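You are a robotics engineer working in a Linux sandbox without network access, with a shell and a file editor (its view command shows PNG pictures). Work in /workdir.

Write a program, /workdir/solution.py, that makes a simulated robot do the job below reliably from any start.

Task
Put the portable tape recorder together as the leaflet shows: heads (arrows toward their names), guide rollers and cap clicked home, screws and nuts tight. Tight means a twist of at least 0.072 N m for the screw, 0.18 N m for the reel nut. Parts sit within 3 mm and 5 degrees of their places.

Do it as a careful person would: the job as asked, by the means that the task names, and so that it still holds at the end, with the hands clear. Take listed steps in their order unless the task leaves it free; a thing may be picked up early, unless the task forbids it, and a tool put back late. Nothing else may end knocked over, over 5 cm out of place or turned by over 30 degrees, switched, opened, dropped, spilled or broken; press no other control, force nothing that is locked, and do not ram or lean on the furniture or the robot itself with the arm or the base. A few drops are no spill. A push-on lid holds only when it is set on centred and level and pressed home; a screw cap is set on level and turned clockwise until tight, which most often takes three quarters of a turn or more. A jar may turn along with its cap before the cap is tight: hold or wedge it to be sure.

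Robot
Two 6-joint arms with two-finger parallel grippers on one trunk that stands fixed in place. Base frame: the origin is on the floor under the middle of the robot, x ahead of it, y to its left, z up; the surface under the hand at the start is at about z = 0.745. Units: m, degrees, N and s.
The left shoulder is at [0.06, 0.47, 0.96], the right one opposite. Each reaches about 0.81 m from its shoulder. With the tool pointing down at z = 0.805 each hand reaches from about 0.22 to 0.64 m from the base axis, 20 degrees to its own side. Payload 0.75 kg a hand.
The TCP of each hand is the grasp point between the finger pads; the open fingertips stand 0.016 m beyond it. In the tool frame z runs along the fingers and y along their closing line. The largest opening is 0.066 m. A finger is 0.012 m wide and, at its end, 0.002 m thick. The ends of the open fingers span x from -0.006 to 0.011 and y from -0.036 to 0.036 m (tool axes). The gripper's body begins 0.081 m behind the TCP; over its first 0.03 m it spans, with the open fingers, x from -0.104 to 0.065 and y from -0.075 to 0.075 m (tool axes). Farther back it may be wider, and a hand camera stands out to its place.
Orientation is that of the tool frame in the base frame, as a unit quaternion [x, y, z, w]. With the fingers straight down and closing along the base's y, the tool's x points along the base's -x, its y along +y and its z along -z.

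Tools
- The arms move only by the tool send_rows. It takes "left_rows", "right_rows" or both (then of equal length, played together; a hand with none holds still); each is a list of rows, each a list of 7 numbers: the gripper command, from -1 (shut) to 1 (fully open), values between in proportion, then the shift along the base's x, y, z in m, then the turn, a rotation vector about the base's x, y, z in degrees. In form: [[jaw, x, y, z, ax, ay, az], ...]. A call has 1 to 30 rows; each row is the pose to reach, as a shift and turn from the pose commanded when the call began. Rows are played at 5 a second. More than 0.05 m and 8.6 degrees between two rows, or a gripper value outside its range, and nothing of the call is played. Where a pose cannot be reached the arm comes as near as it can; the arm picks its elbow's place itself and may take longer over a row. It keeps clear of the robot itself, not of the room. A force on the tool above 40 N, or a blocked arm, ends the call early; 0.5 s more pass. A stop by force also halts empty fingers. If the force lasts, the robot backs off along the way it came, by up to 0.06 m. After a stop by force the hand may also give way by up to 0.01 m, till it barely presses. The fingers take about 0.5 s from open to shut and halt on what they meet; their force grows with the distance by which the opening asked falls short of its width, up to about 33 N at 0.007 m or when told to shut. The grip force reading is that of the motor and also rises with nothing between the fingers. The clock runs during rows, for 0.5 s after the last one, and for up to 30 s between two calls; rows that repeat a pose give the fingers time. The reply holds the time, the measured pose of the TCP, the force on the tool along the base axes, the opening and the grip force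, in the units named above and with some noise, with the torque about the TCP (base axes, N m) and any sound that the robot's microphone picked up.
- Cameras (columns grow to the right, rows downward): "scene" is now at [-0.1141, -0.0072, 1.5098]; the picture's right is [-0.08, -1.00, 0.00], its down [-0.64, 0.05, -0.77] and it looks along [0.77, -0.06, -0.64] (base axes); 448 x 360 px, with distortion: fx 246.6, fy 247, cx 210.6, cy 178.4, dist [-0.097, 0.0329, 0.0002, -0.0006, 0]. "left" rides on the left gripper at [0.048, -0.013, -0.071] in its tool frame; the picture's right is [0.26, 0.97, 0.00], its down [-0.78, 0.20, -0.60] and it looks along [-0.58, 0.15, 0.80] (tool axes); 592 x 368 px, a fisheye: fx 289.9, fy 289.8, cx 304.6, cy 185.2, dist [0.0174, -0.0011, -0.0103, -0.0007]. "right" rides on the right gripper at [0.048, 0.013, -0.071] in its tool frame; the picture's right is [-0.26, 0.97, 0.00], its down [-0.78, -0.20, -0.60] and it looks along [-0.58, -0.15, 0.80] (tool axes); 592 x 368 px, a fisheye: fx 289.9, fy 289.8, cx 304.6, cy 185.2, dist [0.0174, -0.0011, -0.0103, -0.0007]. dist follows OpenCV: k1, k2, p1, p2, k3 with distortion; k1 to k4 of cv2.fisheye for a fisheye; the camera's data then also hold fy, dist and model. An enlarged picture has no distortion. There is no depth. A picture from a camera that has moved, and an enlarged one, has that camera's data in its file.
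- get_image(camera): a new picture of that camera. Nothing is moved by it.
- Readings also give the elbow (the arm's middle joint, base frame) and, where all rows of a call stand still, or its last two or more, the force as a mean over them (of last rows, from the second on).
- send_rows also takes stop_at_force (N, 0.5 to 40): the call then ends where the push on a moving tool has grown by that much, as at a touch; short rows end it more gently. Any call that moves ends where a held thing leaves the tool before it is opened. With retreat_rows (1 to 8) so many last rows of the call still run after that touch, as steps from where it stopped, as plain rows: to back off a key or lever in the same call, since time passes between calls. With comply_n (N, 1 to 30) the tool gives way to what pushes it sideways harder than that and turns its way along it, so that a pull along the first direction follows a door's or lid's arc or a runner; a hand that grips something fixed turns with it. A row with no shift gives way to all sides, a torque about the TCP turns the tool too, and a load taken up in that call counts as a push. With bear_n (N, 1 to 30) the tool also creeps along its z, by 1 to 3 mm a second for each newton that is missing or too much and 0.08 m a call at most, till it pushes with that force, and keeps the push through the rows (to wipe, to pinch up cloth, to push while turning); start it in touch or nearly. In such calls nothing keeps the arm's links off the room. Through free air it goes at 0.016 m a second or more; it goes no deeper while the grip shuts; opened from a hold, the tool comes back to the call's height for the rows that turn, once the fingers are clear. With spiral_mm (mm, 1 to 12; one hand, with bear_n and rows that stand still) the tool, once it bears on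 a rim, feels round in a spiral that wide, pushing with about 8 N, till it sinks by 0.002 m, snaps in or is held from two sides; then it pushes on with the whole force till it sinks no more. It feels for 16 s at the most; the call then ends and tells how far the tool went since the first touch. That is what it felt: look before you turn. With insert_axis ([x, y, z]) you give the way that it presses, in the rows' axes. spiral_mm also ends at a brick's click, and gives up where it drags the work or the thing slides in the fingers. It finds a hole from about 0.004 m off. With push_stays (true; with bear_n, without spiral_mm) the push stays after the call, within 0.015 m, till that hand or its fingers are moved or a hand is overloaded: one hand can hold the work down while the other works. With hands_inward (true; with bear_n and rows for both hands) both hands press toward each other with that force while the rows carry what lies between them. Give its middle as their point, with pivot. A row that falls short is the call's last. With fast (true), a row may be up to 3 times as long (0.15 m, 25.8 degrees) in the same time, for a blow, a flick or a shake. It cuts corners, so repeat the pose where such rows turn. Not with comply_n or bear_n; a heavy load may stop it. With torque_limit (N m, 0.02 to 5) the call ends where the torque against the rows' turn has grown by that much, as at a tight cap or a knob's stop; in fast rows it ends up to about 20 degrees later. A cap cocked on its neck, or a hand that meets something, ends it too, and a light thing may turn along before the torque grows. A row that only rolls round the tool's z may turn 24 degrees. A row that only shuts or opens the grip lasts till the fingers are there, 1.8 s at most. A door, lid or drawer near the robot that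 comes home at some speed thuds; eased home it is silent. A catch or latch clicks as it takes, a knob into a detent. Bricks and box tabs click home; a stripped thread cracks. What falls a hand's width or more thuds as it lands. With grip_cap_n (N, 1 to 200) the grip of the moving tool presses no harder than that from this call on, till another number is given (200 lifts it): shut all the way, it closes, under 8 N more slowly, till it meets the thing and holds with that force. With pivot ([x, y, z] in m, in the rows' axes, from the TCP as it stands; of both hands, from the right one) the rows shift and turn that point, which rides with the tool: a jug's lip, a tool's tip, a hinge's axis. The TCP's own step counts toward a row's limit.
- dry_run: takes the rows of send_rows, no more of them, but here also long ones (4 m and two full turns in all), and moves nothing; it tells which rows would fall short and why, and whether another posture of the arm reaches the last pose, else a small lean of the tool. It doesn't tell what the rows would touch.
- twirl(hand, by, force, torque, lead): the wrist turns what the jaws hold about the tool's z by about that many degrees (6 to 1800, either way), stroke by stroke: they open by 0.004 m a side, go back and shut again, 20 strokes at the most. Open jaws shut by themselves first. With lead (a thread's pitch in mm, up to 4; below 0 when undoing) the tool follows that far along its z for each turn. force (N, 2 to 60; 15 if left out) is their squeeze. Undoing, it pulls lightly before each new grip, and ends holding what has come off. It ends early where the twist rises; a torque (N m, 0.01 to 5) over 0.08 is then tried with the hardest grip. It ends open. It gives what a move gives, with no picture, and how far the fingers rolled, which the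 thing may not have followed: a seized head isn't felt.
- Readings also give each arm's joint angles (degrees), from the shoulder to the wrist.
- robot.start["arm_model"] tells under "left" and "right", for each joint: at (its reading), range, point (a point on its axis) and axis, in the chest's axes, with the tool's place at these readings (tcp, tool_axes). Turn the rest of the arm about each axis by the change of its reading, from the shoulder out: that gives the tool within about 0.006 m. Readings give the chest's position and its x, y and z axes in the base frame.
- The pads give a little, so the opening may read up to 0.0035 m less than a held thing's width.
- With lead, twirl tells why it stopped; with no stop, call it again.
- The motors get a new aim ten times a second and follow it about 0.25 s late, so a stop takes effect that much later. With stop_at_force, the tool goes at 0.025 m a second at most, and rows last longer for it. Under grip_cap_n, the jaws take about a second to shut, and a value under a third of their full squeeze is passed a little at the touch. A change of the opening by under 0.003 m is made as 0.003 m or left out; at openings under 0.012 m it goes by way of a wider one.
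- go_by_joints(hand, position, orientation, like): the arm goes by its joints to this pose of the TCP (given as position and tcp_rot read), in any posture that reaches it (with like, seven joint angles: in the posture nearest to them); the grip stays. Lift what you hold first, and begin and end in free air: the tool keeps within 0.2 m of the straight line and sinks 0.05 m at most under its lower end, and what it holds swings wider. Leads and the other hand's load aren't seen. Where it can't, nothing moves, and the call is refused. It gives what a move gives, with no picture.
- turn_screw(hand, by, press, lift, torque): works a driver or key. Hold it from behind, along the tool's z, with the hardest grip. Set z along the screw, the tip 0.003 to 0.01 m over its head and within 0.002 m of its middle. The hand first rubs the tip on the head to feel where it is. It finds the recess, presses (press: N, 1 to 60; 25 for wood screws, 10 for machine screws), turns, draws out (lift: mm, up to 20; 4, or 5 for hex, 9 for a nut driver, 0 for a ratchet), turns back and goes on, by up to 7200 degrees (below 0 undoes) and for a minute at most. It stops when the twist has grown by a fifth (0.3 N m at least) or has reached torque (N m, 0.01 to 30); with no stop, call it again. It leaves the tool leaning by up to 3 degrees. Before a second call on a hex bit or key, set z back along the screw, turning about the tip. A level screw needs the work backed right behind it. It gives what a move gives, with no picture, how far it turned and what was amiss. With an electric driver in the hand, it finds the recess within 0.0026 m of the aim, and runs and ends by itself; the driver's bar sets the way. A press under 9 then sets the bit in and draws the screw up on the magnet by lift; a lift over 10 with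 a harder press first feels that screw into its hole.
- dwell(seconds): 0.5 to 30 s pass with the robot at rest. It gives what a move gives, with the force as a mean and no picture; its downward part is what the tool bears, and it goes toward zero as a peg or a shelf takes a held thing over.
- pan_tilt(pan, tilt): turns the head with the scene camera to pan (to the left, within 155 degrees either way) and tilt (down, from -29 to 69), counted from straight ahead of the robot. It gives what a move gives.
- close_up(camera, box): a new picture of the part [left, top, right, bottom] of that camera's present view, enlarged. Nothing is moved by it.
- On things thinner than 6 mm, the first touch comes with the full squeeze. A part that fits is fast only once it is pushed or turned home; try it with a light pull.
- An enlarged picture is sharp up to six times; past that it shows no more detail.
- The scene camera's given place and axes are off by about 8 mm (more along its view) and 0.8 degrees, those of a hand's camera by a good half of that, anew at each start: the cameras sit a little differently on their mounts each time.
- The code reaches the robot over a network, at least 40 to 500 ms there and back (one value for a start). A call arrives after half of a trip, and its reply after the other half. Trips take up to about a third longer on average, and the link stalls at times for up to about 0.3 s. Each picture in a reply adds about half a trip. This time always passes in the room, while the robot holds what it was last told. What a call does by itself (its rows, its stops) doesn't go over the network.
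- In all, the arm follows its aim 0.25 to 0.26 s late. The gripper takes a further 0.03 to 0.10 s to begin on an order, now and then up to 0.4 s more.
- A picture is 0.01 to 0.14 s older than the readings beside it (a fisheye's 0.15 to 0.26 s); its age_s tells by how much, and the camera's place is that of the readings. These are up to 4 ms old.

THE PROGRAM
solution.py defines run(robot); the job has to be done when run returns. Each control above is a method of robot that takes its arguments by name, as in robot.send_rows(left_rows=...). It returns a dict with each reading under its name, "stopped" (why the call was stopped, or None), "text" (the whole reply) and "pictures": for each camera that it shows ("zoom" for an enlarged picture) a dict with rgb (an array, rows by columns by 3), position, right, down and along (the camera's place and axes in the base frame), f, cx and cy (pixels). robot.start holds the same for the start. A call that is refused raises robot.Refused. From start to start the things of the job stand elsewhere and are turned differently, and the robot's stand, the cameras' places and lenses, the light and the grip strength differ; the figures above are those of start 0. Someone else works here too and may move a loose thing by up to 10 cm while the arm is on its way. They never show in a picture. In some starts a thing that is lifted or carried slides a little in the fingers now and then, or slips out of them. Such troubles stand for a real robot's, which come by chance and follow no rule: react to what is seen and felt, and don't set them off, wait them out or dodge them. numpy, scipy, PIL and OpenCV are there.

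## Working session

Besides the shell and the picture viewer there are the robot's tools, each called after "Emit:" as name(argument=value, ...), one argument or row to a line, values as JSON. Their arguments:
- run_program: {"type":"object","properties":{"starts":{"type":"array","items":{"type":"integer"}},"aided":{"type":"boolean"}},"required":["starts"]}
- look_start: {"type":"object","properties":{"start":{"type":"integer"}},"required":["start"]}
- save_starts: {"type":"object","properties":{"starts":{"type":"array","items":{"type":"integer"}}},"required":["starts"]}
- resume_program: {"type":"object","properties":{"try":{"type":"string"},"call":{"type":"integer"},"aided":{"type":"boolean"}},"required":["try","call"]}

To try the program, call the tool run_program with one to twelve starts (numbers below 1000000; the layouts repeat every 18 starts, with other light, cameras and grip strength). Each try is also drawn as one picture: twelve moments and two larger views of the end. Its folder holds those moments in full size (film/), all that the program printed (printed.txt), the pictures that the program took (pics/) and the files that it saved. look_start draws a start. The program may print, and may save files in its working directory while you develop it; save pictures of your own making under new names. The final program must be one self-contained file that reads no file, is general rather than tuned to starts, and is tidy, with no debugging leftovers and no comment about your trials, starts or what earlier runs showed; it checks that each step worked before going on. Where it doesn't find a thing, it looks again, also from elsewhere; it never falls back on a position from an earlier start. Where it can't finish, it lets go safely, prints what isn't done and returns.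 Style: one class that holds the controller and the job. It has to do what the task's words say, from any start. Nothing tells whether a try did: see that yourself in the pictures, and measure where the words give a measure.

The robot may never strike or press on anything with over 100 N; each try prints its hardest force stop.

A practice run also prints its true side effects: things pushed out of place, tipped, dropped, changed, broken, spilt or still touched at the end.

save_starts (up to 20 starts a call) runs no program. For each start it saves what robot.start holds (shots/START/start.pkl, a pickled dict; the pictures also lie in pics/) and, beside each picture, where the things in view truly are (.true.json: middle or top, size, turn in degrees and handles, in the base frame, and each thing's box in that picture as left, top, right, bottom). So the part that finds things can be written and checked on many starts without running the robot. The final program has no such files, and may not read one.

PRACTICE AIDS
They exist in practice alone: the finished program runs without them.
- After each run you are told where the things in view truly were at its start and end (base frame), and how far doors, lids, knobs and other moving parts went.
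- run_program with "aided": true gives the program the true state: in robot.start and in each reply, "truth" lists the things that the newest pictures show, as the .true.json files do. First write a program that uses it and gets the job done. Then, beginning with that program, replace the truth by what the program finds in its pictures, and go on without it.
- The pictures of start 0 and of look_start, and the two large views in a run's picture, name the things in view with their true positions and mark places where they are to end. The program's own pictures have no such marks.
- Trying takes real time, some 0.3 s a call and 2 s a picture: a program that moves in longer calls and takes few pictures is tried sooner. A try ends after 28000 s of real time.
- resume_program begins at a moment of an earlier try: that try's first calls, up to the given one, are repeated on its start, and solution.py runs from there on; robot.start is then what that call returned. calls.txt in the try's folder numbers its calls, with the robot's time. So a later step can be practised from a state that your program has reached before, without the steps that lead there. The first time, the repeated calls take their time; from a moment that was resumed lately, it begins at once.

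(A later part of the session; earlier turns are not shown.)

```bash
cd /workdir/dev; cat harness.py; echo ------; cat exp3.py; echo ------; cat exp4.py; echo -----; cat t_surv.py; echo ----; cat sub.py build.py; echo ---; cat fake.py; cat /tmp/tf.py
```

```text
"""dev only: logging wrappers round the program"""
import os,traceback
from dbg import *
START=int(os.getcwd().split('start')[-1]) if 'start' in os.getcwd() else -1
F=open('log.txt','w') if START>=0 else sys.stdout
CALLS=[];N=[0];A=[None];PICS=[]
def say(*a):
    t=A[0].reply.get('time_s',0) if A[0] else 0
    print('%6.0f'%t,*[round(float(x),2) if isinstance(x,(float,np.floating)) else x for x in a],file=F,flush=True)
def mmdeg(s): return (np.array(s)*[1e3,1e3,1e3,57.3,57.3,57.3]).round(1)
def save(im,tag):
    N[0]+=1;n=f'v{N[0]:03d}_{tag}.jpg'.replace(' ','_');cv2.imwrite(n,im[...,::-1],[1,88]);return n
def wrap(name,before=None,after=None,cls=None):
    cls=cls or main.Assembler;f=getattr(cls,name)
    def g(*a,**k):
        c=before(*a,**k) if before else None
        r=f(*a,**k)
        if after: after(c,r,*a,**k)
        return r
    setattr(cls,name,g)
FITS=[];VIEW=[None]
def flush():
    v=VIEW[0]
    if v is not None:
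        n=save(v.im,v.hand);VIEW[0]=None
def _look(c,v,s,*a,**k):
    flush();v.im=(np.sqrt(v.rgb/255)*255).astype(np.uint8);VIEW[0]=v;say('look',v.hand,'-> v%03d'%(N[0]+1))
    pickle.dump(dict(rgb=v.rgb,f=v.f,cx=v.centre[0],cy=v.centre[1],pose=v.pose,tool=s.tool(v.hand),gap=s.gap(v.hand),rec=s.recorder(),things=[(t.name,t.pose,bool(t.seat),t is s.held) for t in s.things]),open('v%03d.pkl'%(N[0]+1),'wb'))
_fit=main.fit
def fit_(view,shape,guess,cov,keep=4):
    t=time.process_time();r=_fit(view,shape,guess,cov,keep);FITS.append((r,mmdeg(apart(guess,r.pose)),time.process_time()-t));return r
main.fit=fit_
def _obs(c,r,s,view,shape,predict,least):
    f,d,t=FITS[-1];say('  rec' if shape is RECORDER.shape else '  fingers',r,f.score,f.points,d,'%.1fs'%t)
    draw(view,shape,view.pose@predict(s.errors),VIEW[0].im,(255,0,0) if r else (255,0,255),9)
def _rest0(s,view,thing,reach): return thing.pose.copy()
def _rest(c,r,s,view,thing,reach):
    f=max(FITS[-5 if reach else -1:],key=lambda f:-np.linalg.norm(f[0].pose[:3,3]-thing.pose[:3,3]))[0]
    say('  rest',thing.name,r,f.score,'moved',(carry(thing.pose,thing.kind.middle)-carry(c,thing.kind.middle))*1e3,'at',carry(thing.pose,thing.kind.middle)*1e3,'tilt',tilt_of(thing.pose));draw(view,thing.kind.shape,thing.pose,view.im,(0,255,0),9)
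def _held0(s,view,*a): return s.held.pose.copy()
def _held(c,r,s,view,*a):
    f=FITS[-1][0];h=s.held;g=(0,0,h.kind.grip*MM)
    say('  held',f.score,'grip at',carry(h.pose,g)*1e3,'slid',(carry(h.pose,g)-carry(c,g))*1e3,np.degrees(rotvec(h.pose[:3,:3]@c[:3,:3].T)).round(1),'gap',s.gap(view.hand));draw(view,h.kind.shape,s.tool(view.hand)@h.pose,view.im,(0,255,0),9)
def _send0(s,hand,*a,**k): return s.arms[hand].aim.copy(),s.joints(hand)
def _send(c,r,s,hand,aims,gaps=None,**k):
    CALLS.append(dict(hand=hand,aim0=c[0],q0=c[1],aims=np.array(aims),q=s.joints(hand),lead=s.arms[hand].rising.copy(),F=s.reply[hand+'_ft_force'],M=s.reply[hand+'_moment'],t=s.reply['time_s'],w=s.gap(hand),stopped=r,caller=traceback.extract_stack()[-4].name))
    if r: say('  !!',r[:150])
def _settle0(s,*a,**k): return len(CALLS)
def _settle(c,r,s,hand,goal,within,*a,**k): say('  settle',len(CALLS)-c,'calls, miss',(carry(s.tool(hand),(0,0,.015))-carry(goal,(0,0,.015)))*1e3,'of',within)
def _take0(s,thing,leg): say('TAKE',thing.name,leg.hand,'lean',leg.lean,'cost',leg.cost,'rise',leg.rise,'last',leg.last,'end',leg.end[:3,3],round(yaw_of(leg.end)),round(tilt_of(leg.end)))
def _grip(c,r,s,hand,gap,**k): say('  grip',gap,'->',s.gap(hand),s.reply[hand+'_gripper_force'])
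def install():
    wrap('look',None,_look);wrap('observe',None,_obs);wrap('sight_resting',_rest0,_rest);wrap('sight_held',_held0,_held);wrap('send',_send0,_send);wrap('settle',_settle0,_settle);wrap('take',_take0);wrap('grip',None,_grip)
def from_truth(s):
    T=truth_of(START);t=[t for t in T if 'tape' in t['name']][0]
    s.surveyed=frame(origin=[*t['centre'][:2],TABLE+DECK])@turn('z',t['yaw'])@shift(0,5.5);s.doubt[PLACE,PLACE]=spread((4,4,1),(.1,.1,1))
    return T
class Counting:
    def __init__(s,robot): s.r=robot;s.n=0;s.start=robot.start;s.Refused=getattr(robot,'Refused',Exception)
    def __getattr__(s,name):
        f=getattr(s.r,name)
        def g(**k):
            r=f(**k);s.n+=1
            if name!='close_up':
                extra=[l for l in r.get('text','').split('\n') if l and not l.startswith(('time_s','left_','right_','chest','head pan','left joints allow','right joints allow','stopped in','stops so far'))]
                if extra: say('  ##',s.n,extra)
            return r
        return g
def dump(s):
    d={k:v for k,v in s.__dict__.items() if k not in('robot','floor','bare','reply')};d['bare']=np.packbits(s.bare);d['floor']=cv2.imencode('.png',np.uint8(((s.floor-TABLE)*1e3).round().clip(0,255)))[1]
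    kinds=[t.kind for t in s.things]
    for t in s.things: t.kind=None
    pickle.dump(d,open('state%04d.pkl'%s.robot.n,'wb'))
    for t,k in zip(s.things,kinds): t.kind=k
    say('state at call',s.robot.n)
def restore(s,path):
    d=pickle.load(open(path,'rb'));s.__dict__.update(d);s.bare=np.unpackbits(d['bare'])[:MAP_SIZE[0]*MAP_SIZE[1]].reshape(MAP_SIZE)>0;s.floor=np.float32(cv2.imdecode(d['floor'],0)*MM+TABLE)
    s.robot.n=int(path[-8:-4])
    for t in s.things:
        t.kind={**KINDS,**CLUTTER}[t.name]
        if t.seat: t.seat=min(LEAFLET,key=lambda x:(x.name!=t.name)+abs(x.pose-t.seat.pose).sum())
def guarded(job):
    def run(robot):
        install();robot=Counting(robot)
        if 'left' not in robot.start.get('pictures',{}) or 'right' not in robot.start['pictures']:
            s=object.__new__(main.Assembler);s.robot=robot;s.reply=robot.start
        else: s=main.Assembler(robot)
        A[0]=s
        try: job(s)
        except Exception: say(traceback.format_exc())
        flush();pickle.dump(CALLS,open('calls.pkl','wb'));say('end',np.degrees(s.errors[0:6]),mmdeg(s.errors[6:12]),np.degrees(s.errors[12:18]),mmdeg(s.errors[18:24]),mmdeg(s.errors[30:]),'cpu',time.process_time())
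    return run
def truth_things(s,T):
    for t in T:
        if t['name'] in KINDS:
            k=KINDS[t['name']];s.things.append(SimpleNamespace(name=t['name'],kind=k,pose=frame(origin=[*t['centre'][:2],TABLE])@turn('z',t['yaw'])@k.rests[0],seat=None,level=TABLE))
def quick_survey(s):
    T=from_truth(s);truth_things(s,T)
    for h in HANDS: s.park(h)
    s.bare[:130]=False;s.bare[:,:330]=False;s.bare[600:]=False;s.bare[:,1200:]=False
    pic=stitch([l['pic'] for l in pickle.load(open(f'/workdir/runs/009_start{START%18}/log.pkl','rb')) if l['tag']=='tile'])
    v=make_view(pic,camera_pose(pic));add_paints(v,mat_tint(v));r=find_recorder(v);v.pose=s.surveyed@inv(r.pose)@v.pose
    found,_=find_things(v,['block','screwdriver','reel nut','reel nut'],TABLE,table_mask(v)&~silhouette(v,RECORDER.shape,s.surveyed))
    s.things=[t for t in s.things if t.name!='reel nut']
    for n,f in found: s.things.append(SimpleNamespace(name=n,kind={**KINDS,**CLUTTER}[n],pose=f.pose,seat=None,level=TABLE))
------
from harness import *
def seen(s,hand,thing,back=True):
    v=s.look(hand);s.sight_recorder(v);s.restated(v,thing);f=fit(v,thing.kind.shape,s.pose_of(thing),spread(2,(2,2,6)),3)
    draw(v,thing.kind.shape,f.pose,v.im,(0,255,0),9);thing.pose=inv(s.recorder())@f.pose;say('  RESULT',f.score,thing.pose[:3,3]*1e3,yaw_of(thing.pose),tilt_of(f.pose))
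def insert(s,seat):
    say('=====',seat.name)
    hand,goal=s.fetch(seat);tool,clear=s.offer(hand,seat,goal);thing=s.held;dump(s)
    def rep(tag): say(' ',tag,'off',((s.tool(hand)@thing.pose)[:3,3]-(s.recorder()@goal)[:3,3])*1e3,'tilt',tilt_of(s.tool(hand)@thing.pose),'F',s.reply[hand+'_ft_force'])
    for i in range(9):
        h=s.height_above(hand,goal);s.nudge(hand,tool(h-1.2));rep('step')
    for p in (6,12,18,24):
        h=s.height_above(hand,goal)
        if h<2.5: break
        s.follow(hand,[tool(max(h-.5,0))]*2,pushes=[p]*2);rep('push %d'%p)
    s.follow(hand,[tool(s.height_above(hand,goal))]*2);rep('eased')
    v=s.look(hand);s.sight_held(v,True);s.sight_recorder(v);rep('seen')
    s.release(hand);thing.pose=inv(s.recorder())@thing.pose;thing.seat=seat
    seen(s,hand,thing);dump(s)
    if seat.task=='click':
        top=corners_of(thing.kind.shape)[:,2].max();P=s.pose_of(thing)@shift(z=top/MM);gap=0 if 'guide' not in seat.name else 14
        opts=tools_for((frame(origin=P[:3,3])@turn('z',np.arange(0,360,10)))[:,None],LEANS,0.01);c=tool_costs(hand,shift(z=2)@opts,s.reliefs(),gap);T=opts.reshape(-1,4,4)[c.argmin()];say('press tilt',180-tilt_of(T))
        s.travel(hand,shift(z=12)@T,gap);s.settle(hand,shift(z=2)@T,.7)
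        for p in (0,5,10,15,20,25,30,34,38):
            r=s.follow(hand,[T]*2,pushes=[p]*2);say('  press',p,(s.tool(hand)[:3,3]-T[:3,3])*1e3,s.reply[hand+'_ft_force'])
            if r: break
        s.follow(hand,[T,shift(z=10)@T,shift(z=25)@T@shift(z=-10)],[gap,gap,50]);s.grip(hand,50);seen(s,hand,thing);dump(s)
def job(s):
    quick_survey(s)
    s.calibrate('left');dump(s)
    for i in [1,9]:
        insert(s,LEAFLET[i])
run=guarded(job)
------
from harness import *
from exp3 import seen
def job(s):
    restore(s,'/workdir/runs/015_start5/state0101.pkl');hand='left'
    thing=[t for t in s.things if t.seat][0];k=thing.kind;c=(s.recorder()@thing.seat.pose)[:3,3]
    T0=s.tool(hand);P0=s.pose_of(thing)
    def see(): thing.pose=inv(s.recorder())@s.tool(hand)@inv(T0)@P0;seen(s,hand,thing);say('   truth',[(t['centre'],t['yaw']) for t in s.reply.get('truth',[]) if t['name']=='record head'])
    def twist(to):
        T=s.tool(hand);by=to-yaw_of(thing.pose);s.follow(hand,[swung(T,c,a) for a in np.linspace(0,by,int(abs(by)/4)+3)[1:]]);say('F',s.reply[hand+'_ft_force'],s.reply[hand+'_moment']);see()
    for yaw in (-25,-14,-7):
        twist(yaw);T=s.tool(hand);snap=False
        for p in (8,14,18,22,25):
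            r=s.follow(hand,[s.tool(hand)]*3,pushes=np.linspace(p-4,p,3));say('  press',p,(s.tool(hand)[:3,3]-T[:3,3])*1e3,s.reply[hand+'_ft_force'])
            if 'snap' in s.reply['text']: snap=True;break
        s.follow(hand,[s.tool(hand)]*2);see()
        if snap: break
    twist(0);twist(15);s.grip(hand,30);see();say(s.reply.keys())
run=guarded(job)
-----
from dbg import *
ims=[]
for s in map(int,sys.argv[1:]):
    L=pickle.load(open(f'runs/009_start{s}/log.pkl','rb'));pic=stitch([l['pic'] for l in L if l['tag']=='tile']);t0=time.time()
    v=make_view(pic,camera_pose(pic));add_paints(v,mat_tint(v));r=find_recorder(v);T=truth_of(s)
    t=[t for t in T if 'tape' in t['name']][0];R=frame(origin=[*t['centre'][:2],TABLE+DECK])@turn('z',t['yaw'])@shift(0,5.5)
    print(s,'rec',round(r.colour,2),round(r.score,2),apart(R,r.pose)*[1e3,1e3,1e3,57,57,57],round(time.time()-t0,1))
    v.pose=R@inv(r.pose)@v.pose;im=draw(v,RECORDER.shape,R)
    found,left=find_things(v,[x.name for x in LEAFLET]+list(CLUTTER),TABLE,table_mask(v)&~silhouette(v,RECORDER.shape,R))
    out=[]
    for n,f in found:
        k={**KINDS,**CLUTTER}[n];c=carry(f.pose,k.middle);e=min([np.linalg.norm(c[:2]-t['centre'][:2])*1e3 for t in T if t['name']==n],default=-1)
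        out.append(f"{''.join(w[:2] for w in n.split())}:{f.colour:.2f}/{f.score:.2f}/{e:.0f}");draw(v,k.shape,f.pose,im);cv2.putText(im,n[:6],tuple(np.int32(pixels(v,c)+(15,-15)).tolist()),0,.6,(255,255,0),2)
    print('  ',len(found),' '.join(out),round(time.time()-t0,1));ims.append(im)
sheet(ims[:2],1)
----
"""usage: from sub import sub; sub('e_robot', old, new)"""
import glob,os
def sub(name,old,new,count=1):
    p=glob.glob(f'/workdir/dev/src/{name}*.py')[0] if '/' not in name else name
    s=open(p).read();assert s.count(old)>=1,('missing',old[:70]);assert count!=1 or s.count(old)==1,('many',old[:70])
    open(p,'w').write(s.replace(old,new))
def cut(name,start,end,new):
    p=glob.glob(f'/workdir/dev/src/{name}*.py')[0] if '/' not in name else name
    s=open(p).read();a=s.index(start);b=s.index(end,a+1) if end else len(s);open(p,'w').write(s[:a]+new+s[b:])
def build(): os.system('python3 /workdir/dev/build.py')
import glob
open('/workdir/dev/main.py','w').write(''.join(open(f).read() for f in sorted(glob.glob('/workdir/dev/src/*.py'))))
---
"""a kinematic stand-in for the robot: catches coding errors only"""
import os,sys
sys.path.insert(0,'/workdir/dev')
from dbg import *
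class Fake:
    def __init__(s,n):
        s.start=pickle.load(open(f'/workdir/shots/{n%18}/start.pkl','rb'));s.r=dict(s.start,stopped=None,text='')
        s.p={h:frame(Rotation.from_quat(s.r[h+'_tcp_rot']).as_matrix(),s.r[h+'_position']) for h in HANDS}
    def set(s,h,p):
        s.p[h]=p;q=joints_for(h,p);p=tool_at(h,q);q=np.degrees(q);m=-1 if h=='left' else 1
        s.r=dict(s.r);s.r.update({h+'_position':p[:3,3],h+'_tcp_rot':Rotation.from_matrix(p[:3,:3]).as_quat(),h+'_joint angles':[m*q[0],q[1],0,q[2],m*q[3],q[4],m*q[5]]});return s.r
    def go_by_joints(s,hand,position,orientation): return s.set(hand,frame(Rotation.from_quat(orientation).as_matrix(),position))
    def send_rows(s,**k):
        for h in HANDS:
            if h+'_rows' in k:
                R=np.array([[0]*7]+k[h+'_rows']);assert len(R)<=31
                assert np.linalg.norm(np.diff(R[:,1:4],axis=0),axis=1).max()<=.05
                Q=Rotation.from_rotvec(R[:,4:],degrees=True);assert np.degrees((Q[1:]*Q[:-1].inv()).magnitude()).max()<=8.6
                s.set(h,frame(Q[-1].as_matrix()@s.p[h][:3,:3],s.p[h][:3,3]+R[-1,1:4]));s.r[h+'_width']=(R[-1,0]+1)*.033 if R[-1,0]>-1 else s.width();s.r['time_s']+=.2*(len(R)-1)+.7
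        return s.r
    def close_up(s,camera,box): return dict(pictures=dict(zoom=dict(rgb=np.random.randint(60,70,(592,592,3)).astype(np.uint8),f=442,cx=296,cy=350)))
import sys,os;sys.path.insert(0,'/workdir/dev')
from fake import *
import harness,importlib
exp=importlib.import_module(sys.argv[1])
real=harness._fit
harness._fit=lambda v,s,g,c,k=4: SimpleNamespace(pose=g,score=.9,information=np.eye(6)*1e6,points=100) if hasattr(v,'hand') or v.size[0]==592 else real(v,s,g,c,k)
rf=main.find
def find(v,t,p,*a):
    if not hasattr(v,'hand'): return rf(v,t,p,*a)
    th=min(harness.A[0].things,key=lambda x:np.linalg.norm(x.pose[:2,3]-p[:2]));return main.fit(v,t.shape,th.pose,None)
main.find=find
main.Assembler.check_grip=lambda s,h: None
f=Fake(harness.START);f.width=lambda:.018
exp.run(f)
```

```bash
cd /workdir; ls; ls runs | tr '\n' ' '; ls dev; df -h . | tail -1; nproc; free -g
```

```text
dev
pics
runs
shots
solution.py
start0
002_start1 003_start0 004_start0 005_start0 006_start0 006_start1 006_start2 007_start0 007_start18 007_start36 007_start54 008_start0 008_start18 008_start36 009_start0 009_start1 009_start18 009_start2 009_start3 009_start36 009_start4 009_start5 009_start6 009_start7 009_start8 009_start9 010_start23 010_start41 010_start5 010_start59 011_start23 011_start5 012_start5 013_start5 014_start5 015_start5 016_start5 017_start5 018_start5 019_start23 019_start41 019_start5 019_start59 020_start5 NOTES.md
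__pycache__
ba.py
base.py
build.py
dbg.py
exp1.py
exp2.py
exp3.py
exp4.py
exp_old.py
fake.py
fing.pkl
harness.py
m.png
m2.png
main.py
mont.py
recviews.pkl
recviews2.pkl
scenes.png
src
sub.py
t_arm.py
t_col.py
t_ctl.py
t_fing.py
t_grip.py
t_lay.py
t_mos.py
t_parts.py
t_rec.py
t_rec2.py
t_surv.py
vis.py
/dev/vda        252G  2.4G   79G   3% /
2
               total        used        free      shared  buff/cache   available
Mem:               3           0           3           0           0           3
Swap:              0           0           0
```

```bash
cd /workdir/dev; cat dbg.py; python3 -c "
import json;T=json.load(open('/workdir/shots/5/pics/000_scene.true.json')) if __import__('os').path.exists('/workdir/shots/5/pics/000_scene.true.json') else None
print(str(T)[:1500])"; ls /workdir/shots/5 /workdir/shots/5/pics
```

```text
import sys,pickle,time,glob,json; sys.path.insert(0,'/workdir/dev')
from main import *
import main
np.set_printoptions(precision=2,suppress=True,linewidth=200)
def sheet(ims,cols,name='/workdir/dev/m.png',size=None):
    if size: ims=[cv2.resize(i,size,interpolation=cv2.INTER_AREA) for i in ims]
    h=max(i.shape[0] for i in ims);w=max(i.shape[1] for i in ims);M=np.zeros((h*((len(ims)+cols-1)//cols),w*cols,3),np.uint8)
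    for k,i in enumerate(ims): M[h*(k//cols):,w*(k%cols):][:i.shape[0],:i.shape[1]]=i
    cv2.imwrite(name,M[...,::-1])
def draw(view,shape,pose,im=None,col=(255,0,0),r=12):
    im=(np.sqrt(view.rgb/255)*255).astype(np.uint8) if im is None else im
    p,_=outline(view,shape,pose,4,2000)
    for u in pixels(view,carry(pose,p)): cv2.circle(im,tuple(np.round(u*16).astype(int).tolist()),r,col,-1,cv2.LINE_AA,4)
    return im
def truth_of(s):
    th={}
    for f in glob.glob(f'/workdir/shots/{s%18}/pics/*.true.json'):
        d=json.load(open(f));d=d if isinstance(d,list) else d.get('things',d)
        for t in d: th[(t['name'],tuple(t['centre']))]=t
    return list(th.values())
{'time_s': 0.0, 'things': [{'name': 'portable tape recorder', 'centre': [0.515, 0.05, 0.798], 'size': [0.3, 0.221, 0.106], 'yaw': -90.0, 'tilt': 0, 'foot_top_z': [0.745, 0.85], 'box': [144, 143, 223, 192]}, {'name': 'head cover', 'centre': [0.36, -0.007, 0.762], 'size': [0.15, 0.033, 0.034], 'yaw': -89.0, 'tilt': 0, 'foot_top_z': [0.745, 0.779], 'box': [179, 191, 220, 207]}, {'name': 'reel table', 'centre': [0.393, 0.313, 0.752], 'size': [0.054, 0.054, 0.014], 'yaw': 175.0, 'tilt': 0, 'foot_top_z': [0.745, 0.759], 'box': [111, 192, 125, 206]}, {'name': 'empty reel', 'centre': [0.682, 0.363, 0.75], 'size': [0.127, 0.125, 0.011], 'yaw': -66.0, 'tilt': 0, 'foot_top_z': [0.745, 0.756], 'box': [108, 138, 132, 159]}, {'name': 'reel table', 'centre': [0.356, -0.251, 0.752], 'size': [0.054, 0.054, 0.014], 'yaw': 171.0, 'tilt': 0, 'foot_top_z': [0.745, 0.759], 'box': [255, 190, 269, 204]}, {'name': 'empty reel', 'centre': [0.549, -0.207, 0.75], 'size': [0.127, 0.125, 0.011], 'yaw': 145.0, 'tilt': 0, 'foot_top_z': [0.745, 0.756], 'box': [228, 151, 257, 174]}, {'name': 'capstan sleeve', 'centre': [0.342, -0.138,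 0.755], 'size': [0.014, 0.014, 0.02], 'yaw': 36.0, 'tilt': 0, 'foot_top_z': [0.745, 0.765]}, {'name': 'pinch roller', 'centre': [0.43, -0.186, 0.753], 'size': [0.028, 0.028, 0.016], 'yaw': 171.0, 'tilt': 0, 'foot_top_z': [0.745, 0.761], 'box': [239, 179, 246, 187]}, {'name': 'erase head', 'centre': [0.328, 0.106, 0.754], 'size': [0.018, 0.018, 0.026], 'yaw': -154.0, 'tilt': 90, 
/workdir/shots/5:
pics
start.pkl

/workdir/shots/5/pics:
000_left.json
000_left.png
000_left.true.json
000_right.json
000_right.png
000_right.true.json
000_scene.json
000_scene.png
000_scene.true.json
```

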